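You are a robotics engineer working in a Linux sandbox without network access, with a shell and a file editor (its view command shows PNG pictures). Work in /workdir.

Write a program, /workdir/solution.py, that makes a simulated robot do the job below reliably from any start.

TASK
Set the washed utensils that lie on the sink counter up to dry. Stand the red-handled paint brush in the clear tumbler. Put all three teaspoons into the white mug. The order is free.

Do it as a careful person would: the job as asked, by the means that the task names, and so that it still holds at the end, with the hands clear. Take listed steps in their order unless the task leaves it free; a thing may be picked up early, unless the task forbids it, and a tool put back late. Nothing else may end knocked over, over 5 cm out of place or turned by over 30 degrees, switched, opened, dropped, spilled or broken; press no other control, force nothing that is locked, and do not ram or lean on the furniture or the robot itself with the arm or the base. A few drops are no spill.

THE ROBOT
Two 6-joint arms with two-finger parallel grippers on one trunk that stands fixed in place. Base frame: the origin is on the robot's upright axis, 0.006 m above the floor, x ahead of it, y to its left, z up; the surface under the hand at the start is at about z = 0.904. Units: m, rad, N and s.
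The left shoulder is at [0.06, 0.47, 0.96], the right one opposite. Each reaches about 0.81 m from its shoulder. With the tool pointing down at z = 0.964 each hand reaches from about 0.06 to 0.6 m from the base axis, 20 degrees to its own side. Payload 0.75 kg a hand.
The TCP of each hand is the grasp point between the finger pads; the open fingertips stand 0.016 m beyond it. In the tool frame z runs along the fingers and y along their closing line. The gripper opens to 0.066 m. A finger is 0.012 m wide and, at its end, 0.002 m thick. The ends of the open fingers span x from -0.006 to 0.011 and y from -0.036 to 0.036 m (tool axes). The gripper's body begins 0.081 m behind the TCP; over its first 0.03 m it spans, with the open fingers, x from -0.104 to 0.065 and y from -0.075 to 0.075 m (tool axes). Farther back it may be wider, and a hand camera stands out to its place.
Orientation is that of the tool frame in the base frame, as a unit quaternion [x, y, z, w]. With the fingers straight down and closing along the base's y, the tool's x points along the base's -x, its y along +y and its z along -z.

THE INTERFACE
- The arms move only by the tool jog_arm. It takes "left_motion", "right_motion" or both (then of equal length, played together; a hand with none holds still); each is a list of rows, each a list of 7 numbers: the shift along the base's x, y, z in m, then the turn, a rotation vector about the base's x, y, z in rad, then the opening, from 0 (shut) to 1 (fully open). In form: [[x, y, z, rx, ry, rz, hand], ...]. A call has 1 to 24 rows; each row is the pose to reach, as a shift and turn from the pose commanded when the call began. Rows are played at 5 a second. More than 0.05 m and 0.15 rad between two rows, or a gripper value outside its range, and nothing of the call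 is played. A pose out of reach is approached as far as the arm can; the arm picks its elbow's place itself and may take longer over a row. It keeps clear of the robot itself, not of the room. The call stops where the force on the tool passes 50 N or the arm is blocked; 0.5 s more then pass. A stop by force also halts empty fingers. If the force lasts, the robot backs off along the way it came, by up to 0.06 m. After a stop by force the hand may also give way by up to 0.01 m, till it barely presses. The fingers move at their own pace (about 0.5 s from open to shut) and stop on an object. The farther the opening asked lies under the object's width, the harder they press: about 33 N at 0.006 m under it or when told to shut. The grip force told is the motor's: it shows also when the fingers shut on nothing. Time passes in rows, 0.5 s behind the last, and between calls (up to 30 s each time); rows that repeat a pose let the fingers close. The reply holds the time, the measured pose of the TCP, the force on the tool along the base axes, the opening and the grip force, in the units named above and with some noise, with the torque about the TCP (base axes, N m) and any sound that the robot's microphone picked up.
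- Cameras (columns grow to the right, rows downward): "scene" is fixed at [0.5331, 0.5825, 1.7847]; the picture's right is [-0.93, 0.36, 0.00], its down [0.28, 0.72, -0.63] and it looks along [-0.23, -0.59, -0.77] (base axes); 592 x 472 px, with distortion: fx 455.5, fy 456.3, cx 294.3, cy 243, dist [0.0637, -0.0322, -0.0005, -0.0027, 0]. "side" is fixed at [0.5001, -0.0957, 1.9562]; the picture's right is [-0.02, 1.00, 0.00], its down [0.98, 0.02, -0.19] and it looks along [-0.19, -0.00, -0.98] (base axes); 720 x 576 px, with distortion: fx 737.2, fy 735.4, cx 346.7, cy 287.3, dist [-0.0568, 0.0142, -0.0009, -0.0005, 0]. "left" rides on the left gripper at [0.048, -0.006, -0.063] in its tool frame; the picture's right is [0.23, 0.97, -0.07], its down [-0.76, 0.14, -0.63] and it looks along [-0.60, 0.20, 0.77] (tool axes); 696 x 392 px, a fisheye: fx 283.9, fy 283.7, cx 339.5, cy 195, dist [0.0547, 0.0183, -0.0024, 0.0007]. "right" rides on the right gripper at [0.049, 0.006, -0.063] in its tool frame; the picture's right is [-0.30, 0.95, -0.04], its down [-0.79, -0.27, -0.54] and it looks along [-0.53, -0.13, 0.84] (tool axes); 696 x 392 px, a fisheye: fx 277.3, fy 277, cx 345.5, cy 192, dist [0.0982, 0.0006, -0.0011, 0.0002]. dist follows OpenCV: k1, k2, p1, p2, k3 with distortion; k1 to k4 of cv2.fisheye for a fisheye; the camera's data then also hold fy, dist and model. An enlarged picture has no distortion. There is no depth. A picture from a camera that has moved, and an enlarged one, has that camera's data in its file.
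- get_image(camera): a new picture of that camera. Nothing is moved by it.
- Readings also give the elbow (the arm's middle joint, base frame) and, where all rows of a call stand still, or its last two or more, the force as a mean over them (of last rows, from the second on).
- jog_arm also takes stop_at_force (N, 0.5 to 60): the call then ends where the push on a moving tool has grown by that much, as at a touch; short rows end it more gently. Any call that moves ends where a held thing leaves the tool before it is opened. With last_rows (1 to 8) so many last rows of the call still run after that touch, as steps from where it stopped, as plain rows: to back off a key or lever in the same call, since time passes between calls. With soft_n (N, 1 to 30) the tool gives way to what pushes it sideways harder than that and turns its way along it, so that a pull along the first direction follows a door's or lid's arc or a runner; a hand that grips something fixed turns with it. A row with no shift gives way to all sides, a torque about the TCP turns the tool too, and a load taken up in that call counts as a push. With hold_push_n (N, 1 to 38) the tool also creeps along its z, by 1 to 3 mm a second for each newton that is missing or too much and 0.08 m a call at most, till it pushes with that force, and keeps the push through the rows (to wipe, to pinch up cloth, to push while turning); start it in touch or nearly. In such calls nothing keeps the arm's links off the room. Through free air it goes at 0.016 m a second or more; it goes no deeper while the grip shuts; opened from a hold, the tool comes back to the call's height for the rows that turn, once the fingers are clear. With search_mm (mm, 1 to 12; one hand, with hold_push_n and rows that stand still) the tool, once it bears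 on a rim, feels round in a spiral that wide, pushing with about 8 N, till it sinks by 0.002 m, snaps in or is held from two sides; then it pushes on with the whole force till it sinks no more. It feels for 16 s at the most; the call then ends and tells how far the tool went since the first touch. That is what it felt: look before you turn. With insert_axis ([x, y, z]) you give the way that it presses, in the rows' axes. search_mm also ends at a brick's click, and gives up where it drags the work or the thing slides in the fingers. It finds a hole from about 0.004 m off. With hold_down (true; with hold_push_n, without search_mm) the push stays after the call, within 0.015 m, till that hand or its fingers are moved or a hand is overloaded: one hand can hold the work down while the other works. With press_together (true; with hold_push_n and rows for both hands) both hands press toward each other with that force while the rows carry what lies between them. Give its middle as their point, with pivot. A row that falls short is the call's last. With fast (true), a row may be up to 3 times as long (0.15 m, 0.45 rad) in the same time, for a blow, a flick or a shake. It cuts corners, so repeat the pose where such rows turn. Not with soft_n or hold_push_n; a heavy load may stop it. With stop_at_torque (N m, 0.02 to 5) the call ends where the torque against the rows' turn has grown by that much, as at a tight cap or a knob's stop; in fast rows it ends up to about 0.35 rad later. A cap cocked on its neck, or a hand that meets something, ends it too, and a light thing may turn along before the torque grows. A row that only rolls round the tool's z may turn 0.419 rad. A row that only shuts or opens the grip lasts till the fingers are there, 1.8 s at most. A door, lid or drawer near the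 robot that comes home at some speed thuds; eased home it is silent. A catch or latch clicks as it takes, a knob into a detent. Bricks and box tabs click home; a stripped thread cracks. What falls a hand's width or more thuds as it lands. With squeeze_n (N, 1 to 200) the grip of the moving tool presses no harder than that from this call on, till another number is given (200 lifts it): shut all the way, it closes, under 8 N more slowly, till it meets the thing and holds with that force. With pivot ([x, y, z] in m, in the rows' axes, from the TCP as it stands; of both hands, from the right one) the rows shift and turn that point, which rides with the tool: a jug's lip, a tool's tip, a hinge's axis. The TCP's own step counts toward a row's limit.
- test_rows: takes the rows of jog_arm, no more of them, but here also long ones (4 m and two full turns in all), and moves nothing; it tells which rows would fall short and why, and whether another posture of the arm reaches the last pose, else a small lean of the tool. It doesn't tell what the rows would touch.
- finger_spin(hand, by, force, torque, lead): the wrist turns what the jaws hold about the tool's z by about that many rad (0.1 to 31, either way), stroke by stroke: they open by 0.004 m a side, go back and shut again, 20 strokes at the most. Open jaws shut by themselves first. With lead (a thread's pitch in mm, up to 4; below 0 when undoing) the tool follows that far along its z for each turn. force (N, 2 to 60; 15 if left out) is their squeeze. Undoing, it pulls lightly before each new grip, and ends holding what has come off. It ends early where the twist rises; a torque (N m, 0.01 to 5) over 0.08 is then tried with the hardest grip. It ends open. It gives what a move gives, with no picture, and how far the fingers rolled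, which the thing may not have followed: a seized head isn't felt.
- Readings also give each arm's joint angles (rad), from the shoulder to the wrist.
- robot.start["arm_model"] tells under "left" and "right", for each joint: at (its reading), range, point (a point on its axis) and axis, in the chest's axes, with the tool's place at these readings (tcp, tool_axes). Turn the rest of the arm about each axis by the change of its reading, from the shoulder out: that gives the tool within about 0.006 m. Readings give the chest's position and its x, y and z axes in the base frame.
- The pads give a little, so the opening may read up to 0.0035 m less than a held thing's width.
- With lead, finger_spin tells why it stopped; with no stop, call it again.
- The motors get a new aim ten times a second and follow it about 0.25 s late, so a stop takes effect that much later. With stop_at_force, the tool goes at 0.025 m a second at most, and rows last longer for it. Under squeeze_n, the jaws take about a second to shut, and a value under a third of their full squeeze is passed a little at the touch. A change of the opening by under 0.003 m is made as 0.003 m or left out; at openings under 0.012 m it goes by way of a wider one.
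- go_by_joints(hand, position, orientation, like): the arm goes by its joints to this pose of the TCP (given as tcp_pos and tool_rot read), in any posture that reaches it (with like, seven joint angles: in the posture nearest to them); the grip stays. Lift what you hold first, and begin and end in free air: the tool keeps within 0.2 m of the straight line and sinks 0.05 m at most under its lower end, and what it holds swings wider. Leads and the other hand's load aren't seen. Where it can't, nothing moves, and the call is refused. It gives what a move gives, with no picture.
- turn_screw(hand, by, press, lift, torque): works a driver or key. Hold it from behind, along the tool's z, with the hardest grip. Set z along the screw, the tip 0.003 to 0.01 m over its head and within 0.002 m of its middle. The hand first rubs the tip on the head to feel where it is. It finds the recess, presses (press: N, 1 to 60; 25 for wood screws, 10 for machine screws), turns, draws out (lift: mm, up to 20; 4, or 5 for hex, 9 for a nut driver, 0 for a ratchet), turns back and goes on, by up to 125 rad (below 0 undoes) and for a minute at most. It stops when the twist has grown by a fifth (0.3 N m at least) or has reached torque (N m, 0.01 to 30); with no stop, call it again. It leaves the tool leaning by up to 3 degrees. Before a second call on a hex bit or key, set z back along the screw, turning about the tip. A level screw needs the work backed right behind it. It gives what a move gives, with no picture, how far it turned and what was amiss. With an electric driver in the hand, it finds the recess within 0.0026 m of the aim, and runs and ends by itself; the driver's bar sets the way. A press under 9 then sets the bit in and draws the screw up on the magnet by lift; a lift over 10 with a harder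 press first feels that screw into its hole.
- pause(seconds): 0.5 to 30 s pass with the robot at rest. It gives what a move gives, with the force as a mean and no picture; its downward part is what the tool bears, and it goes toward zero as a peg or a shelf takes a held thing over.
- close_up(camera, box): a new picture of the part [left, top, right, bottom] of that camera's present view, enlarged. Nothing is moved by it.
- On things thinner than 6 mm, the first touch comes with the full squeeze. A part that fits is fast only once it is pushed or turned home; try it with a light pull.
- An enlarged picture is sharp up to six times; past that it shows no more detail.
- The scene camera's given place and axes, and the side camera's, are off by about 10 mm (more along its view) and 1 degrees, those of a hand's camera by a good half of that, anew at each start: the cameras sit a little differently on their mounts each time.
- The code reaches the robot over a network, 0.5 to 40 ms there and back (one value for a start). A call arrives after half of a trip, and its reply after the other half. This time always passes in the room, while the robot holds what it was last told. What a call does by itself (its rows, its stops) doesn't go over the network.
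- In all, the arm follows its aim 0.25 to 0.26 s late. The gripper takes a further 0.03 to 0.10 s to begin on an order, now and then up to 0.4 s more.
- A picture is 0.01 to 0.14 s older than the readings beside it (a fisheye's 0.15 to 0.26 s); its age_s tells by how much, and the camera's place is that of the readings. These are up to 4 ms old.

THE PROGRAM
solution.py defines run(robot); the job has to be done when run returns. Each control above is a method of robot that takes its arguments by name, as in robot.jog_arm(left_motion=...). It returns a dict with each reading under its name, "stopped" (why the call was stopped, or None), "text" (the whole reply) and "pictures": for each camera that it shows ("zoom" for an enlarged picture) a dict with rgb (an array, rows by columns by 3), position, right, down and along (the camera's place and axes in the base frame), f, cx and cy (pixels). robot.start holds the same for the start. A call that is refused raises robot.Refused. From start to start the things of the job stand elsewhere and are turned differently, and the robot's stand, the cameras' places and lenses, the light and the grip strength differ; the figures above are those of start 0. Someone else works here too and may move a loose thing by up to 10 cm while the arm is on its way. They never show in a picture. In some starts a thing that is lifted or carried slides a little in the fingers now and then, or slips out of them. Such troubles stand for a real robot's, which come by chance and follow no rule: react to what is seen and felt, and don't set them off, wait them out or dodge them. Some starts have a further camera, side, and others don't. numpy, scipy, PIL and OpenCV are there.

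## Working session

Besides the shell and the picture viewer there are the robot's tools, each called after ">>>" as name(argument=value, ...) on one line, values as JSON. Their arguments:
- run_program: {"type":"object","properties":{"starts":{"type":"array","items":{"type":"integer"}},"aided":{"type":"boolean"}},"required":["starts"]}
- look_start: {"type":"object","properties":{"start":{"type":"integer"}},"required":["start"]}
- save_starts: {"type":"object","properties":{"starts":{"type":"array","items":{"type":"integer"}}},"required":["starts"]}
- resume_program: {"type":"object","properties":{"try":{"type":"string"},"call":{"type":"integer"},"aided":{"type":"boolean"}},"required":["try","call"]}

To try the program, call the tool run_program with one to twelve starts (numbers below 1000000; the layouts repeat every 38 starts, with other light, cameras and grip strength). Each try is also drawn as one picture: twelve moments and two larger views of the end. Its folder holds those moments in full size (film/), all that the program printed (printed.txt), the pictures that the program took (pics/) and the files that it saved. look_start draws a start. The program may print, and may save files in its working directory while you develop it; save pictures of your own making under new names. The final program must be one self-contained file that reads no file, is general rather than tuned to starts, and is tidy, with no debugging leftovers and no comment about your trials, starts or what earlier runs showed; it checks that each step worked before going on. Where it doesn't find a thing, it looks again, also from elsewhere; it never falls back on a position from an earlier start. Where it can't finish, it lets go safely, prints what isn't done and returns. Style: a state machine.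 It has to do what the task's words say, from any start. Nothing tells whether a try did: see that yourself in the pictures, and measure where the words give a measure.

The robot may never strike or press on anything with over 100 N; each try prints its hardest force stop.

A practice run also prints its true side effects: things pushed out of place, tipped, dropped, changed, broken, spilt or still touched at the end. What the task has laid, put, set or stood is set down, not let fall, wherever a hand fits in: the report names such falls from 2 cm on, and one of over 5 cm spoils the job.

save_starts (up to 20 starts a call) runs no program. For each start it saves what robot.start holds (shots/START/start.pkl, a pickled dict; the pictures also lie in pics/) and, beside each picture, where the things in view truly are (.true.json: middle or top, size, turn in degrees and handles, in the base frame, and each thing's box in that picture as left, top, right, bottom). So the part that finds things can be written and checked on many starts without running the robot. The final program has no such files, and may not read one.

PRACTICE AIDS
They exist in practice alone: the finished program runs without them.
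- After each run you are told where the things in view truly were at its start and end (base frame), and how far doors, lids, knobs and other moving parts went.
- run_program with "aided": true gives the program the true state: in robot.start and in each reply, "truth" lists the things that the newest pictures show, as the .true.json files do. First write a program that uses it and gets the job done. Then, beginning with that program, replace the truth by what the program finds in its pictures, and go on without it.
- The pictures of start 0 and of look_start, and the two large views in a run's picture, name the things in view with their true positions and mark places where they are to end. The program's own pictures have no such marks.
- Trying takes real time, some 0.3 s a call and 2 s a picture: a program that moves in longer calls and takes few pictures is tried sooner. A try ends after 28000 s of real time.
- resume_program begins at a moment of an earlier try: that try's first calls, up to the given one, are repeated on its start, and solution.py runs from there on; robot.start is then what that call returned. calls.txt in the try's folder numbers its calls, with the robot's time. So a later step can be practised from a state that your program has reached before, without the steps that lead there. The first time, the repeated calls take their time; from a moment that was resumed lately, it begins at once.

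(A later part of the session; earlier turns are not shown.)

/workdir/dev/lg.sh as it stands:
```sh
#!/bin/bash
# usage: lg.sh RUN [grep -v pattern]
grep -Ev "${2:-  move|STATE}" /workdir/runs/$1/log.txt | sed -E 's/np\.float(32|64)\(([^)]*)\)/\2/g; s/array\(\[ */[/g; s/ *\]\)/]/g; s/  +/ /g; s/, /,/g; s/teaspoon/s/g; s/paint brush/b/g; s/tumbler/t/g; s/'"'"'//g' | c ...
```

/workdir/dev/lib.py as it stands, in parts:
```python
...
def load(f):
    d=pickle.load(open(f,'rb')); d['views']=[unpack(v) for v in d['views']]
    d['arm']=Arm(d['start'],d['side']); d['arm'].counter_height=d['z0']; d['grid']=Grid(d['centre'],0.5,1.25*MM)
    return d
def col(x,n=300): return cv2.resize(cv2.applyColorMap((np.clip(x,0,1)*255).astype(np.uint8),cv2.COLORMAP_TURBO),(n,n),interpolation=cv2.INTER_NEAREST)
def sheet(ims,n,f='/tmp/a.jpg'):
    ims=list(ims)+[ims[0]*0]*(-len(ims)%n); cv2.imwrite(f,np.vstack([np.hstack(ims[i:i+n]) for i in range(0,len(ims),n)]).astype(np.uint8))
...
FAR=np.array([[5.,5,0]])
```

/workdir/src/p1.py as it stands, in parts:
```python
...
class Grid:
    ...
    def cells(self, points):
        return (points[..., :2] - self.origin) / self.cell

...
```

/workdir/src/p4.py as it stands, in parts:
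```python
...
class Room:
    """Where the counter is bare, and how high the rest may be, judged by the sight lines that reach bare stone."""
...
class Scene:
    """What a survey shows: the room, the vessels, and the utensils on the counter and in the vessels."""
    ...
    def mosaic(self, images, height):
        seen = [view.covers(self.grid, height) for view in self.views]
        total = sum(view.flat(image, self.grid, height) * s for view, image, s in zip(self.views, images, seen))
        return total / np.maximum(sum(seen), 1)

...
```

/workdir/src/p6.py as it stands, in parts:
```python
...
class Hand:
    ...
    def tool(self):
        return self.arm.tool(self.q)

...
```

>>> run_program(starts=[4,5,6,9,10,11,12,13,14,15], aided=true)

```text
start 4: the program ran to its end; ended at 556 s after 345 calls; force stops 0; side effects: teaspoon on the floor; glass was pushed out of place; picture: runs/015_start4/film.png
truly, at the start (base frame, m): teaspoon middle [0.442, -0.057, 0.927], turned -72.0 degrees; transfer-wrapped mug middle [0.395, 0.144, 0.966], turned 60.0 degrees; teaspoon middle [0.506, -0.095, 0.927], turned -83.0 degrees; teaspoon middle [0.602, -0.182, 0.927], turned 100.0 degrees; paint brush middle [0.358, -0.045, 0.928], turned -100.0 degrees; tumbler middle [0.425, -0.215, 0.965], turned -5.0 degrees; tall steel canister lid middle [0.667, -0.327, 1.2], turned 146.0 degrees; paper towel roll middle [0.453, -0.528, 1.344], turned -179.0 degrees; tall steel canister middle [0.667, -0.327, 1.065], turned 146.0 degrees
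truly, at the end (base frame, m): teaspoon middle [0.397, 0.128, 0.982], turned -132.0 degrees; transfer-wrapped mug middle [0.395, 0.144, 0.966], turned 60.0 degrees; teaspoon middle [0.243, -0.278, 0.055], turned -159.0 degrees; teaspoon middle [0.392, 0.124, 0.981], turned 159.0 degrees; paint brush middle [0.497, -0.148, 1.022], turned 29.0 degrees; tumbler middle [0.465, -0.164, 0.965], turned -17.0 degrees; tall steel canister lid middle [0.667, -0.327, 1.2], turned 146.0 degrees; paper towel roll middle [0.453, -0.528, 1.344], turned -179.0 degrees; tall steel canister middle [0.667, -0.327, 1.065], turned 146.0 degrees
truly, parts that move: spoon drawer slides from 0 (shut) to 351 (open) mm: 0 at the start, 0 to 0 on the way, 0 at the end; microwave door turns from 0 (shut) to 100 (open) degrees: 0 at the start, 0 to 0 on the way, 0 at the end; microwave time dial turns from 0 (shut) to 330 (open) degrees: 0 at the start, 0 to 0 on the way, 0 at the end; microwave stop button slides from 0 (shut) to 2 (open) mm: -0 at the start, -0 to -0 on the way, -0 at the end; microwave turntable turns from 0 (shut) to 90 (open) degrees: 0 at the start, 0 to 0 on the way, 0 at the end
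Not done: 1 x teaspoon not in the mug
loc sur MOVE IN MOVE sur MOVE cho app sur IN cho app gra car aim car aim ins rel sur cho sur cho sur cho sur cho fin
real time 1595 cpu 136

start 5: the program ran to its end; ended at 620 s after 373 calls; force stops 0; side effects: none; picture: runs/015_start5/film.png
truly, at the start (base frame, m): teaspoon middle [0.406, -0.132, 0.916], turned -90.0 degrees; transfer-wrapped mug middle [0.419, 0.033, 0.956], turned 78.0 degrees; teaspoon middle [0.475, -0.144, 0.916], turned -76.0 degrees; teaspoon middle [0.34, -0.2, 0.916], turned -118.0 degrees; paint brush middle [0.555, -0.125, 0.917], turned -83.0 degrees; tumbler middle [0.519, -0.285, 0.952], turned -96.0 degrees; paper towel roll middle [0.432, -0.569, 1.343], turned -179.0 degrees; tall steel canister lid middle [0.629, -0.393, 1.175], turned 166.0 degrees; tall steel canister middle [0.629, -0.393, 1.047], turned 166.0 degrees; microwave door middle [0.367, -0.689, 1.06], turned to 0.0 degrees (shut 0.0, open 100.0); tap spout middle [0.707, 0.634, 1.181], turned to 0.0 degrees (shut 0.0, open 60.0)
truly, at the end (base frame, m): teaspoon middle [0.416, 0.022, 0.971], turned -69.0 degrees; transfer-wrapped mug middle [0.419, 0.033, 0.956], turned 78.0 degrees; teaspoon middle [0.41, 0.029, 0.972], turned -123.0 degrees; teaspoon middle [0.409, 0.024, 0.972], turned -40.0 degrees; paint brush middle [0.551, -0.271, 1.007], turned 24.0 degrees; tumbler middle [0.52, -0.285, 0.952], turned -96.0 degrees; tall steel canister lid middle [0.629, -0.393, 1.175], turned 166.0 degrees; paper towel roll middle [0.432, -0.569, 1.343], turned -179.0 degrees; tall steel canister middle [0.629, -0.393, 1.047], turned 166.0 degrees; microwave door middle [0.367, -0.689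, 1.06], turned to 0.0 degrees (shut 0.0, open 100.0); tap spout middle [0.707, 0.634, 1.181], turned to 0.0 degrees (shut 0.0, open 60.0)
truly, parts that move: microwave door turns from 0 (shut) to 100 (open) degrees: 0 at the start, 0 to 0 on the way, 0 at the end; tap spout turns from 0 (shut) to 60 (open) degrees: 0 at the start, 0 to 0 on the way, 0 at the end; spoon drawer slides from 0 (shut) to 351 (open) mm: 0 at the start, 0 to 0 on the way, 0 at the end; little fan switch turns from -22 (shut) to 22 (open) degrees: -22 at the start, -22 to -22 on the way, -22 at the end; microwave turntable turns from 0 (shut) to 90 (open) degrees: 0 at the start, 0 to 0 on the way, 0 at the end
Done.
loc sur cho app sur cho app gra car rec sur MOVE IN IN IN MOVE cho app gra rec sur cho app gra car aim car aim ins rel sur cho fin
real time 1636 cpu 175

start 6: the program ran to its end; ended at 489 s after 302 calls; force stops 0; side effects: none; picture: runs/015_start6/film.png
truly, at the start (base frame, m): teaspoon middle [0.394, -0.074, 0.923], turned -95.0 degrees; transfer-wrapped mug middle [0.466, -0.244, 0.963], turned 34.0 degrees; teaspoon middle [0.444, -0.07, 0.923], turned -82.0 degrees; teaspoon middle [0.495, -0.076, 0.923], turned -79.0 degrees; paint brush middle [0.288, -0.087, 0.924], turned -85.0 degrees; tumbler middle [0.431, 0.091, 0.96], turned 102.0 degrees; tall steel canister lid middle [0.586, -0.367, 1.196], turned -137.0 degrees; tall steel canister middle [0.586, -0.367, 1.061], turned -137.0 degrees; paper towel roll middle [0.408, -0.537, 1.354], turned -180.0 degrees; chalkboard sign middle [0.659, -0.131, 1.073], turned -103.0 degrees; jar of cloves middle [0.587, 0.024, 0.963], turned -176.0 degrees; tap spout middle [0.695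, 0.663, 1.188], turned to 0.0 degrees (shut 0.0, open 60.0)
truly, at the end (base frame, m): teaspoon middle [0.46, -0.259, 0.978], turned -160.0 degrees; transfer-wrapped mug middle [0.466, -0.244, 0.963], turned 34.0 degrees; teaspoon middle [0.45, -0.265, 0.979], turned 116.0 degrees; teaspoon middle [0.454, -0.26, 0.979], turned 118.0 degrees; paint brush middle [0.46, 0.119, 1.017], turned 46.0 degrees; tumbler middle [0.436, 0.095, 0.96], turned 102.0 degrees; tall steel canister lid middle [0.586, -0.367, 1.196], turned -137.0 degrees; tall steel canister middle [0.586, -0.367, 1.061], turned -137.0 degrees; paper towel roll middle [0.408, -0.537, 1.354], turned -180.0 degrees; chalkboard sign middle [0.659, -0.131, 1.073], turned -103.0 degrees; tap spout middle [0.695, 0.663, 1.188], turned to 0.0 degrees (shut 0.0, open 60.0); jar of cloves middle [0.587, 0.024, 0.963], turned -176.0 degrees
truly, parts that move: tap spout turns from 0 (shut) to 60 (open) degrees: 0 at the start, 0 to 0 on the way, 0 at the end; spoon drawer slides from 0 (shut) to 351 (open) mm: 0 at the start, 0 to 0 on the way, 0 at the end; microwave door turns from 0 (shut) to 100 (open) degrees: 0 at the start, 0 to 0 on the way, 0 at the end
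Done.
loc sur MOVE IN MOVE IN MOVE IN IN cho fin
real time 1243 cpu 131

start 9: the program ran to its end; ended at 444 s after 291 calls; force stops 0; side effects: none; picture: runs/015_start9/film.png
truly, at the start (base frame, m): teaspoon middle [0.475, -0.133, 0.911], turned -93.0 degrees; transfer-wrapped mug middle [0.49, 0.054, 0.951], turned -18.0 degrees; teaspoon middle [0.539, -0.193, 0.911], turned 118.0 degrees; teaspoon middle [0.625, -0.136, 0.911], turned -77.0 degrees; paint brush middle [0.416, -0.137, 0.912], turned -93.0 degrees; tumbler middle [0.523, -0.303, 0.949], turned 7.0 degrees; paper towel roll middle [0.481, -0.593, 1.338], turned -178.0 degrees; tall steel canister lid middle [0.694, -0.385, 1.184], turned 136.0 degrees; tall steel canister middle [0.694, -0.385, 1.05], turned 136.0 degrees
truly, at the end (base frame, m): teaspoon middle [0.475, 0.068, 0.966], turned -72.0 degrees; transfer-wrapped mug middle [0.49, 0.054, 0.951], turned -18.0 degrees; teaspoon middle [0.478, 0.073, 0.968], turned -164.0 degrees; teaspoon middle [0.471, 0.064, 0.972], turned -121.0 degrees; paint brush middle [0.555, -0.289, 1.005], turned 22.0 degrees; tumbler middle [0.524, -0.303, 0.949], turned 7.0 degrees; paper towel roll middle [0.481, -0.593, 1.338], turned -178.0 degrees; tall steel canister lid middle [0.694, -0.385, 1.184], turned 136.0 degrees; tall steel canister middle [0.694, -0.385, 1.05], turned 136.0 degrees
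truly, parts that move: spoon drawer slides from 0 (shut) to 351 (open) mm: 0 at the start, 0 to 0 on the way, 0 at the end; microwave door turns from 0 (shut) to 100 (open) degrees: 0 at the start, 0 to 0 on the way, 0 at the end; microwave turntable turns from 0 (shut) to 90 (open) degrees: 0 at the start, 0 to 0 on the way, 0 at the end
Done.
loc sur MOVE IN cho app gra car aim car aim ins rel sur MOVE set sur cho app gra car aim car aim ins rel sur IN cho fin
real time 1203 cpu 110

start 10: the program ran to its end; ended at 513 s after 318 calls; force stops 0; side effects: none; picture: runs/015_start10/film.png
truly, at the start (base frame, m): teaspoon middle [0.364, -0.18, 0.923], turned -87.0 degrees; transfer-wrapped mug middle [0.465, -0.021, 0.963], turned -26.0 degrees; teaspoon middle [0.468, -0.151, 0.923], turned -84.0 degrees; teaspoon middle [0.54, -0.196, 0.923], turned -78.0 degrees; paint brush middle [0.296, -0.2, 0.924], turned 82.0 degrees; tumbler middle [0.43, -0.335, 0.959], turned 17.0 degrees; tall steel canister lid middle [0.625, -0.447, 1.196], turned 147.0 degrees; paper towel roll middle [0.384, -0.62, 1.354], turned 177.0 degrees; chalkboard sign middle [0.661, -0.222, 1.088], turned -111.0 degrees; tall steel canister middle [0.625, -0.447, 1.061], turned 147.0 degrees; tap spout middle [0.735, 0.562, 1.188], turned to 0.0 degrees (shut 0.0, open 60.0)
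truly, at the end (base frame, m): teaspoon middle [0.441, -0.006, 0.978], turned -114.0 degrees; transfer-wrapped mug middle [0.463, -0.025, 0.963], turned -26.0 degrees; teaspoon middle [0.449, -0.004, 0.979], turned -127.0 degrees; teaspoon middle [0.439, -0.015, 0.977], turned -38.0 degrees; paint brush middle [0.463, -0.322, 1.015], turned 25.0 degrees; tumbler middle [0.431, -0.335, 0.959], turned 17.0 degrees; tall steel canister lid middle [0.625, -0.447, 1.196], turned 147.0 degrees; paper towel roll middle [0.384, -0.62, 1.354], turned 177.0 degrees; chalkboard sign middle [0.661, -0.222, 1.088], turned -111.0 degrees; tall steel canister middle [0.625, -0.447, 1.061], turned 147.0 degrees; tap spout middle [0.735, 0.562, 1.188], turned to 0.0 degrees (shut 0.0, open 60.0)
truly, parts that move: tap spout turns from 0 (shut) to 60 (open) degrees: 0 at the start, 0 to 0 on the way, 0 at the end; spoon drawer slides from 0 (shut) to 351 (open) mm: 0 at the start, 0 to 0 on the way, 0 at the end; microwave door turns from 0 (shut) to 100 (open) degrees: 0 at the start, 0 to 0 on the way, 0 at the end; microwave turntable turns from 0 (shut) to 90 (open) degrees: 0 at the start, 0 to 0 on the way, 0 at the end
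Done.
loc sur MOVE cho app gra rec sur car aim rec sur IN cho app gra car aim car aim ins rel sur cho app gra car aim car aim ins rel sur cho app gra car aim car aim car aim ins rel sur cho fin
real time 1235 cpu 134

start 11: the program ran to its end; ended at 401 s after 249 calls; force stops 0; side effects: none; picture: runs/015_start11/film.png
truly, at the start (base frame, m): teaspoon middle [0.434, -0.091, 0.911], turned 91.0 degrees; transfer-wrapped mug middle [0.435, 0.078, 0.951], turned -44.0 degrees; teaspoon middle [0.505, -0.122, 0.911], turned -87.0 degrees; teaspoon middle [0.573, -0.139, 0.911], turned 107.0 degrees; paint brush middle [0.351, -0.186, 0.913], turned -73.0 degrees; tumbler middle [0.544, -0.265, 0.95], turned 58.0 degrees; tap spout middle [0.68, 0.65, 1.177], turned to 0.0 degrees (shut 0.0, open 60.0); paper towel roll middle [0.467, -0.565, 1.324], turned -176.0 degrees; jar of cloves middle [0.55, 0.081, 0.949], turned -119.0 degrees
truly, at the end (base frame, m): teaspoon middle [0.436, 0.102, 0.97], turned -116.0 degrees; transfer-wrapped mug middle [0.435, 0.078, 0.951], turned -44.0 degrees; teaspoon middle [0.417, 0.104, 0.968], turned -127.0 degrees; teaspoon middle [0.419, 0.097, 0.966], turned -77.0 degrees; paint brush middle [0.578, -0.251, 1.008], turned 25.0 degrees; tumbler middle [0.545, -0.265, 0.95], turned 57.0 degrees; tap spout middle [0.68, 0.65, 1.177], turned to 0.0 degrees (shut 0.0, open 60.0); paper towel roll middle [0.467, -0.565, 1.324], turned -176.0 degrees
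truly, parts that move: tap spout turns from 0 (shut) to 60 (open) degrees: 0 at the start, 0 to 0 on the way, 0 at the end; spoon drawer slides from 0 (shut) to 351 (open) mm: 0 at the start, 0 to 0 on the way, 0 at the end; microwave door turns from 0 (shut) to 100 (open) degrees: 0 at the start, 0 to 0 on the way, 0 at the end; microwave turntable turns from 0 (shut) to 90 (open) degrees: 0 at the start, 0 to 0 on the way, 0 at the end
Done.
loc sur IN MOVE IN IN cho app gra car aim car aim ins rel sur cho fin
real time 1038 cpu 92

start 12: the program ran to its end; ended at 436 s after 269 calls; force stops 0; side effects: none; picture: runs/015_start12/film.png
truly, at the start (base frame, m): teaspoon middle [0.435, -0.225, 0.926], turned 92.0 degrees; transfer-wrapped mug middle [0.474, -0.374, 0.966], turned -113.0 degrees; teaspoon middle [0.477, -0.192, 0.926], turned -80.0 degrees; teaspoon middle [0.559, -0.208, 0.926], turned 81.0 degrees; paint brush middle [0.356, -0.22, 0.927], turned -90.0 degrees; tumbler middle [0.509, 0.031, 0.963], turned 47.0 degrees; tall steel canister lid middle [0.64, -0.443, 1.194], turned 159.0 degrees; paper towel roll middle [0.414, -0.636, 1.36], turned 177.0 degrees; tall steel canister middle [0.64, -0.443, 1.061], turned 159.0 degrees
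truly, at the end (base frame, m): teaspoon middle [0.496, -0.358, 0.983], turned -152.0 degrees; transfer-wrapped mug middle [0.474, -0.374, 0.966], turned -113.0 degrees; teaspoon middle [0.487, -0.362, 0.98], turned 111.0 degrees; teaspoon middle [0.485, -0.35, 0.98], turned -153.0 degrees; paint brush middle [0.533, 0.055, 1.02], turned 45.0 degrees; tumbler middle [0.508, 0.031, 0.963], turned 46.0 degrees; tall steel canister lid middle [0.64, -0.443, 1.194], turned 159.0 degrees; paper towel roll middle [0.414, -0.636, 1.36], turned 177.0 degrees; tall steel canister middle [0.64, -0.443, 1.061], turned 159.0 degrees
truly, parts that move: spoon drawer slides from 0 (shut) to 351 (open) mm: 61.5 at the start, 61.5 to 61.5 on the way, 61.5 at the end; microwave door turns from 0 (shut) to 100 (open) degrees: 0 at the start, 0 to 0 on the way, 0 at the end; microwave turntable turns from 0 (shut) to 90 (open) degrees: 0 at the start, 0 to 0 on the way, 0 at the end
Done.
loc sur MOVE IN IN MOVE IN cho app gra car aim car aim ins rel sur cho fin
real time 1106 cpu 122

start 13: the program ran to its end; ended at 348 s after 217 calls; force stops 0; side effects: none; picture: runs/015_start13/film.png
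truly, at the start (base frame, m): teaspoon middle [0.429, -0.21, 0.926], turned -74.0 degrees; transfer-wrapped mug middle [0.414, -0.37, 0.966], turned 13.0 degrees; teaspoon middle [0.35, -0.1, 0.926], turned 64.0 degrees; teaspoon middle [0.612, -0.259, 0.926], turned -76.0 degrees; paint brush middle [0.495, -0.22, 0.927], turned -86.0 degrees; tumbler middle [0.507, -0.04, 0.963], turned 91.0 degrees; tap spout middle [0.706, 0.56, 1.191], turned to 0.0 degrees (shut 0.0, open 60.0); tall steel canister lid middle [0.618, -0.471, 1.205], turned 167.0 degrees
truly, at the end (base frame, m): teaspoon middle [0.405, -0.374, 0.981], turned -145.0 degrees; transfer-wrapped mug middle [0.414, -0.37, 0.966], turned 13.0 degrees; teaspoon middle [0.414, -0.369, 0.985], turned 172.0 degrees; teaspoon middle [0.395, -0.384, 0.981], turned 125.0 degrees; paint brush middle [0.53, -0.014, 1.018], turned 46.0 degrees; tumbler middle [0.508, -0.04, 0.963], turned 91.0 degrees; tap spout middle [0.706, 0.56, 1.191], turned to 0.0 degrees (shut 0.0, open 60.0); tall steel canister lid middle [0.618, -0.471, 1.205], turned 167.0 degrees; tall steel canister middle [0.618, -0.471, 1.067], turned 167.0 degrees; silk rose sprig middle [0.235, 0.948, 1.057], turned -88.0 degrees
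truly, parts that move: tap spout turns from 0 (shut) to 60 (open) degrees: 0 at the start, 0 to 0 on the way, 0 at the end; spoon drawer slides from 0 (shut) to 351 (open) mm: 59 at the start, 59 to 59 on the way, 59 at the end; microwave door turns from 0 (shut) to 100 (open) degrees: 0 at the start, 0 to 0 on the way, 0 at the end; little fan switch turns from -22 (shut) to 22 (open) degrees: -22 at the start, -22 to -22 on the way, -22 at the end; microwave turntable turns from 0 (shut) to 90 (open) degrees: 0 at the start, 0 to 0 on the way, 0 at the end
Done.
loc sur IN IN cho app gra car aim car aim ins rel sur IN cho fin
real time 815 cpu 90

start 14: the program ran to its end; ended at 500 s after 298 calls; force stops 0; side effects: none; picture: runs/015_start14/film.png
truly, at the start (base frame, m): teaspoon middle [0.451, -0.158, 0.92], turned -84.0 degrees; transfer-wrapped mug middle [0.449, -0.322, 0.96], turned -26.0 degrees; teaspoon middle [0.511, -0.191, 0.92], turned -85.0 degrees; teaspoon middle [0.57, -0.195, 0.92], turned -100.0 degrees; paint brush middle [0.38, -0.149, 0.921], turned 89.0 degrees; tumbler middle [0.494, -0.04, 0.958], turned 141.0 degrees; tall steel canister lid middle [0.627, -0.42, 1.193], turned 159.0 degrees; tall steel canister middle [0.627, -0.42, 1.058], turned 159.0 degrees; paper towel roll middle [0.46, -0.615, 1.346], turned -179.0 degrees
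truly, at the end (base frame, m): teaspoon middle [0.434, -0.308, 0.976], turned -150.0 degrees; transfer-wrapped mug middle [0.439, -0.31, 0.96], turned -25.0 degrees; teaspoon middle [0.423, -0.315, 0.976], turned 140.0 degrees; teaspoon middle [0.427, -0.306, 0.976], turned 113.0 degrees; paint brush middle [0.513, -0.01, 1.014], turned 59.0 degrees; tumbler middle [0.494, -0.04, 0.958], turned 141.0 degrees; tall steel canister lid middle [0.627, -0.42, 1.193], turned 159.0 degrees; paper towel roll middle [0.46, -0.615, 1.346], turned -179.0 degrees; tall steel canister middle [0.627, -0.42, 1.058], turned 159.0 degrees
truly, parts that move: spoon drawer slides from 0 (shut) to 351 (open) mm: 0 at the start, 0 to 0 on the way, 0 at the end; microwave door turns from 0 (shut) to 100 (open) degrees: 0 at the start, 0 to 0 on the way, 0 at the end; microwave turntable turns from 0 (shut) to 90 (open) degrees: 0 at the start, 0 to 0 on the way, 0 at the end
Done.
loc sur MOVE IN IN MOVE cho app gra car aim ins rec sur car aim ins rel sur IN cho fin
real time 1303 cpu 135

start 15: the program ran to its end; ended at 467 s after 289 calls; force stops 0; side effects: none; picture: runs/015_start15/film.png
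truly, at the start (base frame, m): teaspoon middle [0.454, -0.085, 0.916], turned -66.0 degrees; transfer-wrapped mug middle [0.543, -0.26, 0.956], turned -7.0 degrees; teaspoon middle [0.516, -0.115, 0.916], turned -84.0 degrees; teaspoon middle [0.587, -0.124, 0.916], turned -107.0 degrees; paint brush middle [0.367, -0.19, 0.917], turned 105.0 degrees; tumbler middle [0.511, 0.074, 0.954], turned 76.0 degrees; tap spout middle [0.666, 0.676, 1.181], turned to 0.0 degrees (shut 0.0, open 60.0); tall steel canister lid middle [0.693, -0.32, 1.187], turned -175.0 degrees; paper towel roll middle [0.515, -0.548, 1.332], turned -173.0 degrees
truly, at the end (base frame, m): teaspoon middle [0.537, -0.257, 0.973], turned -133.0 degrees; transfer-wrapped mug middle [0.543, -0.26, 0.956], turned -7.0 degrees; teaspoon middle [0.531, -0.262, 0.971], turned 125.0 degrees; teaspoon middle [0.527, -0.251, 0.971], turned -131.0 degrees; paint brush middle [0.534, 0.095, 1.012], turned 39.0 degrees; tumbler middle [0.507, 0.071, 0.954], turned 76.0 degrees; tap spout middle [0.666, 0.676, 1.181], turned to 0.0 degrees (shut 0.0, open 60.0); tall steel canister lid middle [0.693, -0.32, 1.187], turned -175.0 degrees; paper towel roll middle [0.515, -0.548, 1.332], turned -173.0 degrees
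truly, parts that move: tap spout turns from 0 (shut) to 60 (open) degrees: 0 at the start, 0 to 0 on the way, 0 at the end; spoon drawer slides from 0 (shut) to 351 (open) mm: 0 at the start, 0 to 0 on the way, 0 at the end; microwave door turns from 0 (shut) to 100 (open) degrees: 0 at the start, 0 to 0 on the way, 0 at the end; microwave turntable turns from 0 (shut) to 90 (open) degrees: 0 at the start, 0 to 0 on the way, 0 at the end
Done.
loc sur MOVE IN MOVE IN MOVE IN IN cho fin
real time 1225 cpu 127
```

```bash
cd /workdir && W=185 dev/lg.sh 015_start4 'rim ' | awk '/survey 7|survey 8|survey 9/{f=1} f' | sed -n 1,75p
```

```text
 409 survey 9 [(b,[0.362,-0.045]),(s,[0.607,-0.187]),(s,[0.511,-0.098])] [s] [(jar,[0.669,0.088]),(mug,[0.389,0.127]),(t,[0.429,-0.219])]
 409 STATE CHOOSE 100
 415 plans [(4.9,-6/-20/0,-23/20/0),(6.4,-12/0/-14,-23/20/0),(6.4,-30/-0/14,None)]
 415 STATE APPROACH 100
 442 move 103 t 183.1 to [ 0.512 -0.113 0.074] err [ 0.6 -1.4 -0.1] dq [-15 -3 14 37 -7 -16] s 1.0 F [-23.9,-14.3,-8.0]
 446 hover 10 0.69 [-1.8 0.9]
 446 STATE GRASP 106
 448 move 107 t 184.9 to [ 0.509 -0.101 0.044] err [0.9 0.4 1.4] dq [ 0 -7 8 -2 -13 -4] s 1.0 F [-3.8,-3.3,2.6]
 451 move 108 t 186.2 to [ 0.509 -0.096 0.029] err [-0.3 -0. -1.5] dq [ 1 0 5 -1 -3 -2] s 1.0 F [-11.7,-7.6,-1.7]
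 453 move 109 t 187.7 to [ 0.508 -0.092 0.018] err [-0.6 -0.7 -0. ] dq [ 0 1 -3 -1 7 -1] s 1.0 F [-20.9,-14.4,-4.5]
 461 shut 5.6 22.3 tip -0.1 off [-0.9 0.9 0.5]
 467 move 113 t 193.8 to [ 0.51 -0.103 0.051] err [-0.9 -0.7 -7.9] dq [ -2 20 -12 4 18 4] s -1.0 F [0.1,0.5,-7.8]
 471 held 11 0.62 open 5.6 tip [ 1. -1. -2.] roll 2
 471 STATE SET_DOWN 116
 486 move 117 t 199.6 to [ 0.306 -0.275 0.051] err [ 1.8 -2.8 8.5] dq [ -8 -24 -5 -7 6 -11] s 1.0 F [0.6,0.7,6.5]
 490 held 12 0.55 open 5.6 tip [1. 1. 0.] roll 4
 494 move 121 t 201.3 to [ 0.307 -0.271 0.044] err [-3.1 -1.8 -2.1] dq [ 1 -5 13 -2 -2 5] s 1.0 F [-9.8,-6.5,-2.8]
 498 move 122 t 202.6 to [ 0.304 -0.266 0.029] err [1.8 1.7 2. ] dq [ 3 2 -10 -1 2 0] s 1.0 F [0.8,-0.2,6.7]
 501 move 123 t 204.2 to [ 0.302 -0.262 0.018] err [0.7 0.1 0.5] dq [-1 -2 1 1 -4 -6] s 1.0 F [0.9,-1.4,5.3]
 516 move 125 t 209.1 to [ 0.312 -0.281 0.075] err [-1.8 -0.5 -2. ] dq [0 1 7 1 1 6] s -1.0 F [-0.3,3.0,-9.8]
 518 laid 0.31 [-1.5 -4.3]
 518 STATE SURVEY 126
 536 move 131 t 214.5 to [ 0.486 -0.105 0.216] err [-0. 6.3 -3.4] dq [ 13 24 -29 -14 12 7] s 1.0 F [-16.3,-16.4,-12.4]
 544 move 133 t 217.1 to [ 0.475 -0.3 0.232] err [ 2.9 1.5 -0.8] dq [ -7 8 -12 16 -4 -15] s -1.0 F [19.2,10.9,11.2]
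 558 move 135 t 222.0 to [ 0.259 -0.489 0.187] err [-2.9 -2.3 0.7] dq [-27 -44 18 21 -37 -35] s -1.0 F [5.1,6.1,6.5]
 569 move 137 t 225.1 to [ 0.253 -0.146 0.244] err [-7.7 3.1 -9.1] dq [ 30 7 26 -15 1 40] s 1.0 F [-3.4,-15.3,-11.7]
 580 move 139 t 228.9 to [0.369 0.001 0.199] err [ 1.1 0.5 -7.7] dq [ 9 -2 23 -30 -22 20] s 1.0 F [-7.8,-8.5,-2.7]
 588 move 141 t 231.6 to [ 0.395 -0.159 0.233] err [ 1. -0.8 -0.1] dq [ 3 18 -31 -12 29 -1] s -1.0 F [0.6,0.2,-8.1]
 594 move 143 t 233.6 to [ 0.291 -0.002 0.246] err [-1.4 0.5 0.2] dq [ 2 5 -10 3 11 2] s -1.0 F [6.7,21.5,10.7]
 606 spoons [(1.19,0.0)] 0.78
 609 survey 13 [(b,[0.363,-0.046]),(s,[0.606,-0.187])] [s] [(jar,[0.668,0.087]),(mug,[0.391,0.124]),(t,[0.427,-0.218])]
 609 STATE CHOOSE 144
 611 plans [(10.3,-12/0/-14,-23/20/0)]
 611 STATE APPROACH 144
 655 move 147 t 251.8 to [ 0.59 -0.199 0.075] err [ 0.2 -3.2 -1.8] dq [-20 -5 13 45 -3 -21] s 1.0 F [-27.6,-13.6,-9.2]
 659 hover 14 0.73 [-1. 1.5]
 659 STATE GRASP 150
 663 move 151 t 253.5 to [ 0.597 -0.196 0.047] err [ 1.5 -0.3 1.4] dq [ 0 2 -6 -5 -1 -1] s 1.0 F [3.2,1.4,6.6]
 666 move 152 t 254.9 to [ 0.601 -0.195 0.031] err [-0.5 1.5 -0. ] dq [ 3 -1 3 -1 -3 -1] s 1.0 F [3.5,3.3,5.7]
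 671 move 153 t 256.4 to [ 0.604 -0.195 0.019] err [-1. 0.2 -0.9] dq [-1 1 0 6 4 -1] s 1.0 F [-26.4,-14.1,-4.3]
 682 shut 6.1 7.2 tip -0.9 off [-0.3 0.5 0.7]
 688 move 157 t 261.7 to [ 0.595 -0.196 0.051] err [-0.1 -1.1 -5.3] dq [ -1 23 -29 -3 27 1] s -1.0 F [23.1,11.5,0.9]
 692 held 15 0.77 open 6.1 tip [ 5. 2. -1.] roll -14
 692 STATE SET_DOWN 160
 711 move 161 t 267.6 to [ 0.406 -0.357 0.054] err [-1.4 -2.9 5.3] dq [ 3 -45 39 -17 -44 -6] s -1.0 F [15.5,7.8,1.1]
 715 held 16 0.75 open 6.1 tip [-3. 1. 3.] roll -27
 721 move 165 t 269.4 to [ 0.402 -0.349 0.042] err [-1.7 -1.2 -1.3] dq [ 0 -9 16 -1 -12 4] s 1.0 F [-12.3,-8.5,-2.7]
 727 move 166 t 270.8 to [ 0.4 -0.357 0.028] err [0.9 1.5 1.3] dq [ 2 3 -9 0 7 2] s 1.0 F [2.6,1.0,5.8]
 732 move 167 t 272.3 to [ 0.398 -0.362 0.017] err [ 0.1 0.5 -1.3] dq [ 2 2 1 -2 -3 -2] s 0.5 F [11.6,8.8,8.4]
 747 move 169 t 276.6 to [ 0.406 -0.337 0.071] err [-1.3 1.9 -3.2] dq [ 1 2 6 12 -8 10] s 1.0 F [-13.8,-9.0,-3.3]
 748 laid 0.62 [-0.7 -1.7]
 748 STATE CHOOSE 170
 750 plans [(2.1,-23/20/0,None),(12.9,-4/20/0,-23/20/0)]
 750 STATE APPROACH 170
 783 move 173 t 286.1 to [ 0.356 -0.354 0.072] err [1.6 1.7 6.5] dq [ -4 14 -40 17 44 -14] s -1.0 F [11.5,8.5,3.8]
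 787 hover 17 0.66 [-1.8 -0.5]
 787 STATE SURVEY 176
 805 move 181 t 290.6 to [ 0.285 -0.402 0.246] err [ 0.9 -3.8 0.2] dq [ 4 0 -1 -25 2 16] s -1.0 F [1.8,3.0,-7.4]
 817 move 183 t 294.1 to [ 0.327 -0.135 0.216] err [-0.6 3.1 -8. ] dq [ -7 6 10 29 -15 -19] s 1.0 F [-6.1,-13.8,-8.4]
 826 move 185 t 296.7 to [ 0.378 -0.195 0.219] err [ 1.1 0.2 -1.2] dq [ 0 -5 12 -2 -14 16] s 1.0 F [-15.8,-12.4,-15.4]
 840 move 187 t 300.2 to [0.292 0.033 0.226] err [-1.2 -0.2 -1.4] dq [ 11 -10 23 -28 -20 8] s 1.0 F [-3.0,-10.5,-3.2]
 852 move 189 t 303.0 to [ 0.323 -0.287 0.247] err [-1.7 0.7 10.1] dq [ 8 2 -34 -4 24 -3] s -1.0 F [6.9,11.2,7.7]
 861 move 191 t 305.4 to [ 0.357 -0.061 0.248] err [ 2.7 0.3 -8.1] dq [-3 6 16 -2 -7 5] s 1.0 F [-15.6,-18.0,-16.1]
 870 move 193 t 307.9 to [ 0.469 -0.167 0.248] err [ 2.7 -0.6 -0.2] dq [ 0 15 -25 -11 21 7] s -1.0 F [15.6,12.8,10.4]
 880 spoons [(1.37,0.0)] 0.45
 883 survey 18 [(b,[0.362,-0.046]),(s,[0.402,-0.371])] [s] [(jar,[0.668,0.087]),(mug,[0.391,0.123]),(t,[0.43 ,-0.203])]
 883 STATE CHOOSE 194
 886 plans [(6.9,-23/20/-7,None),(17.0,-12/-0/-7,-23/20/0)]
 886 STATE APPROACH 194
 950 move 197 t 328.5 to [ 0.358 -0.347 0.072] err [-4.1 -0.1 1.9] dq [-16 -8 -8 45 17 -42] s -1.0 F [11.4,8.4,2.1]
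 953 hover 19 0.65 [-1.4 0.1]
 953 STATE GRASP 200
 959 move 201 t 330.4 to [ 0.366 -0.354 0.044] err [-1.4 0.4 -0.5] dq [ 1 -1 2 5 1 0] s 1.0 F [-0.4,1.0,6.4]
 964 move 202 t 331.8 to [ 0.37 -0.357 0.029] err [-0.2 -0.1 0. ] dq [-1 -3 3 2 -5 -3] s 1.0 F [-0.9,1.6,6.1]
 968 move 203 t 333.3 to [ 0.374 -0.36 0.018] err [ 0. -0.4 -1.1] dq [ 1 5 -1 -4 3 8] s 1.0 F [0.9,3.6,9.7]
```

View /workdir/runs/015_start4/film.png

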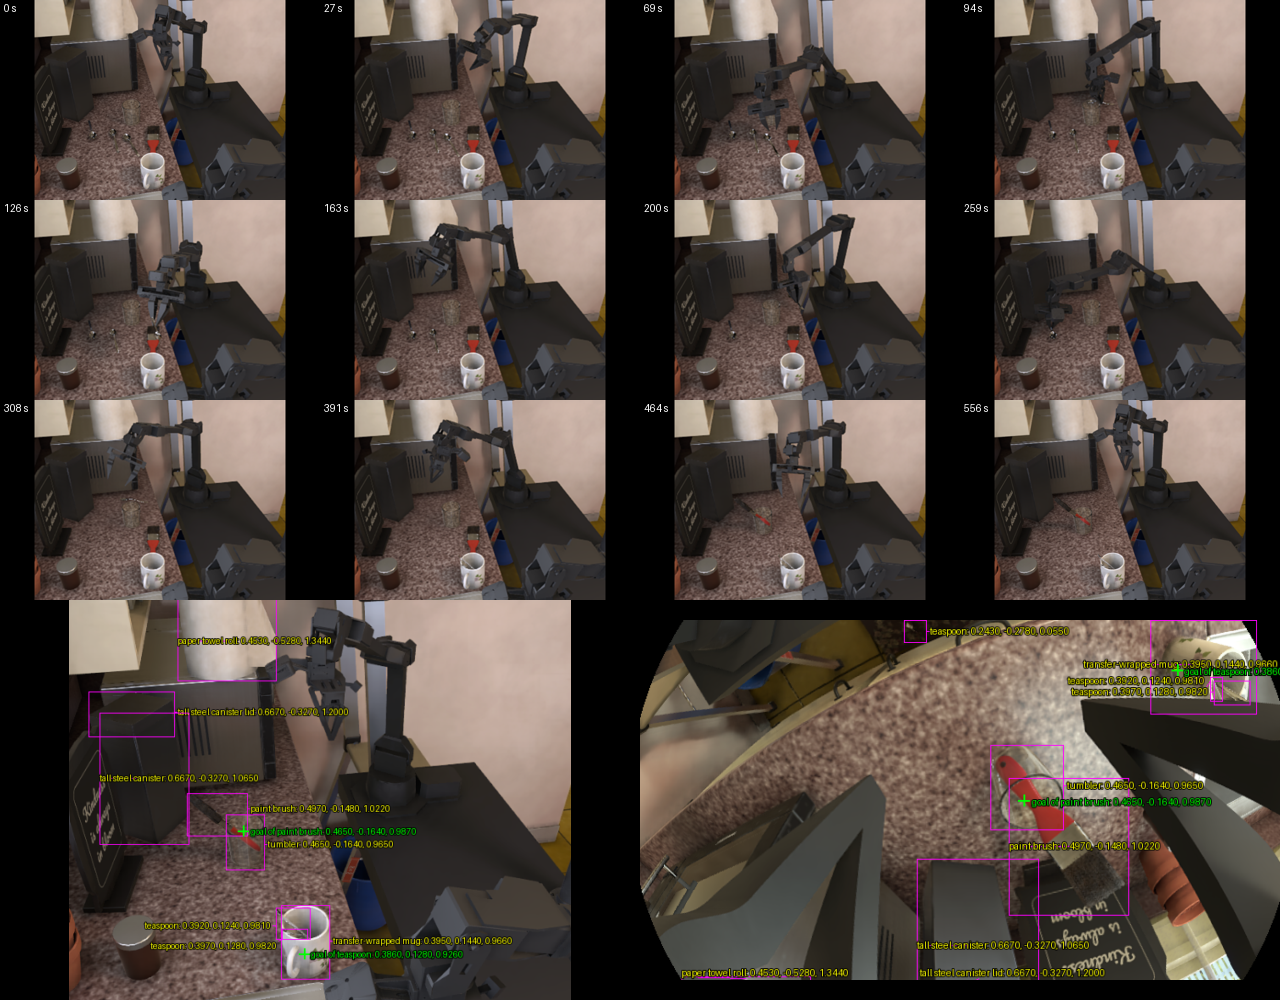

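```bash
cd /workdir/dev && export OMP_NUM_THREADS=1; cat > tr.py <<'E'
import pickle,glob,sys,numpy as np
# prints the dumps at which a vessel's true place changed
for run in sorted(glob.glob('/workdir/runs/'+sys.argv[1])):
    last={}
    for f in sorted(glob.glob(run+'/*.pkl')):
        d=pickle.load(open(f,'rb')); T=d['truth'] or []
        if isinstance(T,dict): T=[t for v in T.values() for t in v]
        for t in T:
            n=t.get('name') or t.get('thing')
            if 'spoon' in n or 'brush' in n or 'middle' not in t: continue
            p=np.array(t['middle'])
            if n in last and np.linalg.norm(p-last[n])>0.0025: print(run.split('/')[-1],f.split('/')[-1][:-4],n[-8:],((p-last[n])*1e3).round())
            last[n]=p
E
python3 tr.py '015_*'; cat > t20.py <<'E'
from lib import *
run,a,b,c=sys.argv[1],*map(int,sys.argv[2:5])
g=lambda n: load(glob.glob(f'/workdir/runs/{run}/{n:03d}_*.pkl')[0])
s=g(a); arm=s['arm']; grid=s['grid']; room=None
for f in sorted(glob.glob(f'/workdir/runs/{run}/*_survey.pkl')):
    if int(f.split('/')[-1][:3])<=a: room=Room(load(f)['views'],grid,arm.shoulder,FAR,room)
sc=Scene(s['views'],room,[],2)
im=np.dstack([sc.mosaic([v.rgb[...,k].astype(np.float32) for v in s['views']],0) for k in (2,1,0)]).astype(np.uint8)
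R=lambda m: cv2.resize(m.astype(np.uint8),(800,800),interpolation=cv2.INTER_NEAREST)
im=cv2.resize(im,(800,800))
for m,c in ((room.bare,(0,255,0)),(room.depth>0,(255,0,0)),(room.outside==0,(0,255,255))):
    cv2.drawContours(im,cv2.findContours(R(m),cv2.RETR_LIST,cv2.CHAIN_APPROX_NONE)[0],-1,c,1)
for n in (b,c): pass
p=grid.cells(g(b)['arm'].tool(g(b)['q'])[:3,3]); cv2.circle(im,(int(p[0]),int(p[1])),5,(0,0,255),2)
sheet([im,col(room.heights/0.4,800)],2)
E
python3 t20.py 015_start4 9 12 12
```

```text
(no output)
```

View /tmp/a.jpg

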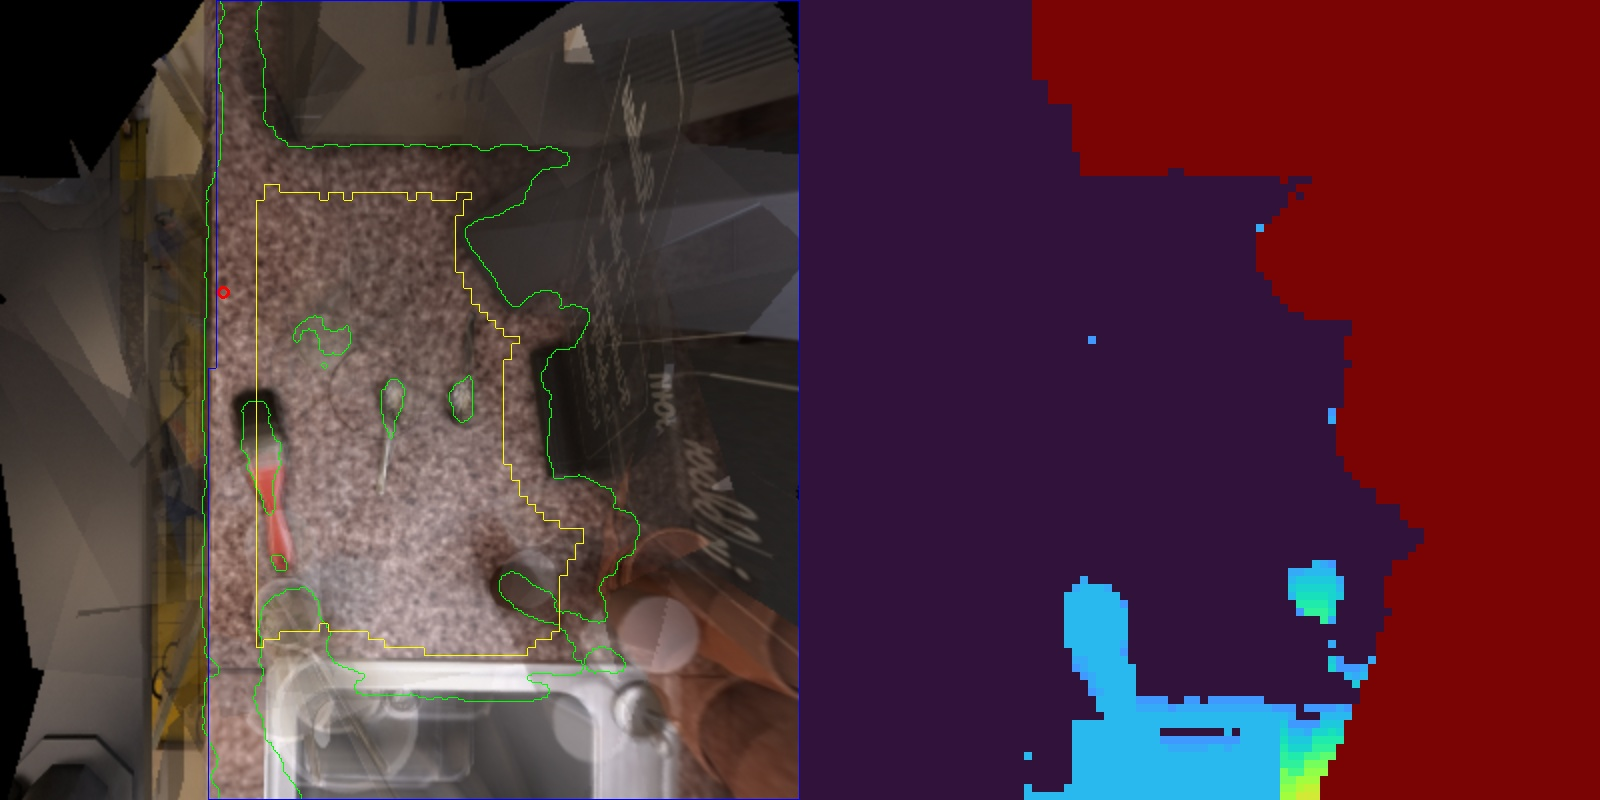

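```bash
cd /workdir/dev && python3 -c "
import pickle
for n in ('013_survey','017_hover'):
    d=pickle.load(open(f'/workdir/runs/015_start4/{n}.pkl','rb')); print(str(d['truth'])[:500])"; W=185 ./lg.sh 015_start4 'STATE' | awk '/hover 19/{f=1} f' | grep -v 'rim jar' | sed -n 4,44p
```

```text
[{'name': 'teaspoon', 'centre': [0.39, 0.134, 0.981], 'size': [0.14, 0.029, 0.014], 'yaw': -119.0, 'tilt': 57, 'foot_top_z': [0.918, 1.044], 'handles': [[0.395, 0.144, 0.997]]}, {'name': 'transfer-wrapped mug', 'centre': [0.395, 0.144, 0.966], 'size': [0.117, 0.08, 0.094], 'yaw': 60.0, 'tilt': 0, 'foot_top_z': [0.919, 1.013], 'handles': [[0.421, 0.189, 0.974]]}, {'name': 'teaspoon', 'centre': [0.243, -0.278, 0.055], 'size': [0.14, 0.029, 0.014], 'yaw': -159.0, 'tilt': 128, 'foot_top_z': [0.002, 
[{'name': 'teaspoon', 'centre': [0.39, 0.134, 0.981], 'size': [0.14, 0.029, 0.014], 'yaw': -119.0, 'tilt': 57, 'foot_top_z': [0.918, 1.044], 'handles': [[0.395, 0.144, 0.997]]}, {'name': 'transfer-wrapped mug', 'centre': [0.395, 0.144, 0.966], 'size': [0.117, 0.08, 0.094], 'yaw': 60.0, 'tilt': 0, 'foot_top_z': [0.919, 1.013], 'handles': [[0.421, 0.189, 0.974]]}, {'name': 'teaspoon', 'centre': [0.243, -0.278, 0.055], 'size': [0.14, 0.029, 0.014], 'yaw': -159.0, 'tilt': 128, 'foot_top_z': [0.002, 
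 959 move 201 t 330.4 to [ 0.366 -0.354 0.044] err [-1.4 0.4 -0.5] dq [ 1 -1 2 5 1 0] s 1.0 F [-0.4,1.0,6.4]
 964 move 202 t 331.8 to [ 0.37 -0.357 0.029] err [-0.2 -0.1 0. ] dq [-1 -3 3 2 -5 -3] s 1.0 F [-0.9,1.6,6.1]
 968 move 203 t 333.3 to [ 0.374 -0.36 0.018] err [ 0. -0.4 -1.1] dq [ 1 5 -1 -4 3 8] s 1.0 F [0.9,3.6,9.7]
 979 shut 2.2 9.2 tip -0.0 off [-0. 0.5 0.3]
 985 move 207 t 338.6 to [ 0.364 -0.352 0.049] err [-2.6 -0.2 -1.2] dq [ 4 0 3 2 8 -1] s -1.0 F [2.9,-0.7,-9.5]
 988 held 20 0.83 open 2.2 tip [ 6. -16. -12.] roll 79
 989 carry (4.9,[-0.289,-0.061,-0.955])
 1015 move 212 t 346.2 to [0.406 0.118 0.213] err [-0.7 5.7 -7.7] dq [ 2 3 33 -22 -56 25] s -1.0 F [11.8,25.0,6.5]
 1019 held 21 0.80 open 2.2 tip [ 2. -2. 0.] roll 78
 1019 rim mug scene 0.72 1.00 [-0. -0.]
 1019 rim mug side 0.80 0.78 [-3. 3.]
 1024 move 216 t 348.1 to [0.402 0.119 0.188] err [ 0.5 -0.3 -2.8] dq [-2 1 6 2 -3 0] s -1.0 F [12.4,27.7,5.4]
 1030 move 217 t 349.8 to [0.397 0.118 0.139] err [0.9 0.1 1. ] dq [-1 0 0 -9 -5 6] s -0.9 F [9.4,23.6,0.3]
 1040 move 218 t 352.8 to [0.395 0.117 0.115] err [ 0. -0.8 7.3] dq [ 1 -9 -3 -9 6 6] s 1.0 F [1.3,3.6,4.3]
 1044 bottom 22 0.0022 [ 0. -1. 7.]
 1044 rim mug right 0.54 1.00 [-2. 3.]
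 1044 rim mug scene 0.76 0.84 [ 0. -1.]
 1044 rim mug side 0.79 0.81 [1. 0.]
 1055 move 223 t 357.7 to [0.356 0.079 0.168] err [ 0.4 1.2 -2. ] dq [ 1 8 -10 8 9 -6] s -1.0 F [7.4,19.7,-1.1]
 1071 move 228 t 363.3 to [ 0.366 -0.203 0.189] err [-3.4 0.6 9.7] dq [ 10 0 -34 2 43 -9] s -1.0 F [7.1,9.5,1.8]
 1078 move 230 t 365.5 to [ 0.454 -0.133 0.243] err [ 5.3 -2.1 -2.7] dq [ -5 -1 13 -7 -24 3] s 1.0 F [-17.0,-7.6,-10.8]
 1086 move 232 t 368.2 to [ 0.437 -0.277 0.209] err [0.1 0.6 0.9] dq [ -6 -7 6 16 -11 -18] s 1.0 F [2.2,2.8,5.7]
 1094 move 234 t 371.0 to [0.435 0.006 0.212] err [-1.1 0.4 -5.5] dq [ -2 -5 26 11 -14 -1] s 1.0 F [-14.8,-18.0,-11.3]
 1100 move 236 t 373.5 to [ 0.294 -0.061 0.248] err [1. 0.2 0.8] dq [ -5 18 -34 8 23 -3] s -1.0 F [0.6,-0.1,-8.1]
 1110 move 238 t 376.7 to [ 0.355 -0.336 0.187] err [-1.5 -1.1 7.5] dq [ -2 -6 -21 6 20 -21] s -1.0 F [8.2,9.9,7.2]
 1116 move 240 t 379.4 to [ 0.488 -0.215 0.245] err [ 1. 1.5 -6.3] dq [ 9 22 -16 -21 20 23] s 1.0 F [-17.5,-12.5,-13.9]
 1125 spoons [] 0.89
 1131 survey 23 [(b,[0.361,-0.051])] [s,s] [(jar,[0.669,0.087]),(mug,[0.389,0.125]),(t,[0.43 ,-0.203])]
 1132 plans [(0.7,29/-10/0,None),(2.6,29/0/0,29/-20/0)]
 1175 move 244 t 399.9 to [ 0.354 -0.094 0.075] err [-1.5 -2.4 0. ] dq [ 6 -21 32 -16 -28 12] s 1.0 F [2.4,1.5,5.8]
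 1178 hover 24 0.73 [0.7 3.6]
 1178 rim mug scene 0.75 1.00 [-0. 1.]
 1178 rim mug side 0.81 1.00 [ 3. -2.]
 1178 rim t scene 0.73 0.44 [-1. -2.]
 1178 rim t side 0.78 0.88 [1. 1.]
 1182 move 248 t 401.7 to [ 0.355 -0.085 0.044] err [-0. -0.8 0.5] dq [ 0 -5 7 -3 -6 9] s 1.0 F [1.8,1.4,6.8]
 1184 move 249 t 403.0 to [ 0.356 -0.082 0.028] err [-0.7 0.6 0.2] dq [ 1 1 -2 1 3 0] s 1.0 F [1.7,2.6,6.0]
 1187 move 250 t 404.6 to [ 0.356 -0.08 0.016] err [ 0. -0.3 -0.4] dq [-1 0 2 2 -2 -3] s 1.0 F [1.7,1.4,5.8]
 1196 shut 49.3 21.1 tip -1.2 off [-0.6 0.6 1.1]
 1201 move 254 t 410.1 to [ 0.355 -0.086 0.051] err [-2.4 -0.6 -6.9] dq [ 2 12 3 3 7 0] s -1.0 F [0.2,1.2,-9.3]
 1204 held 25 0.61 open 49.3 tip [-2. -1. 13.] roll -1
```

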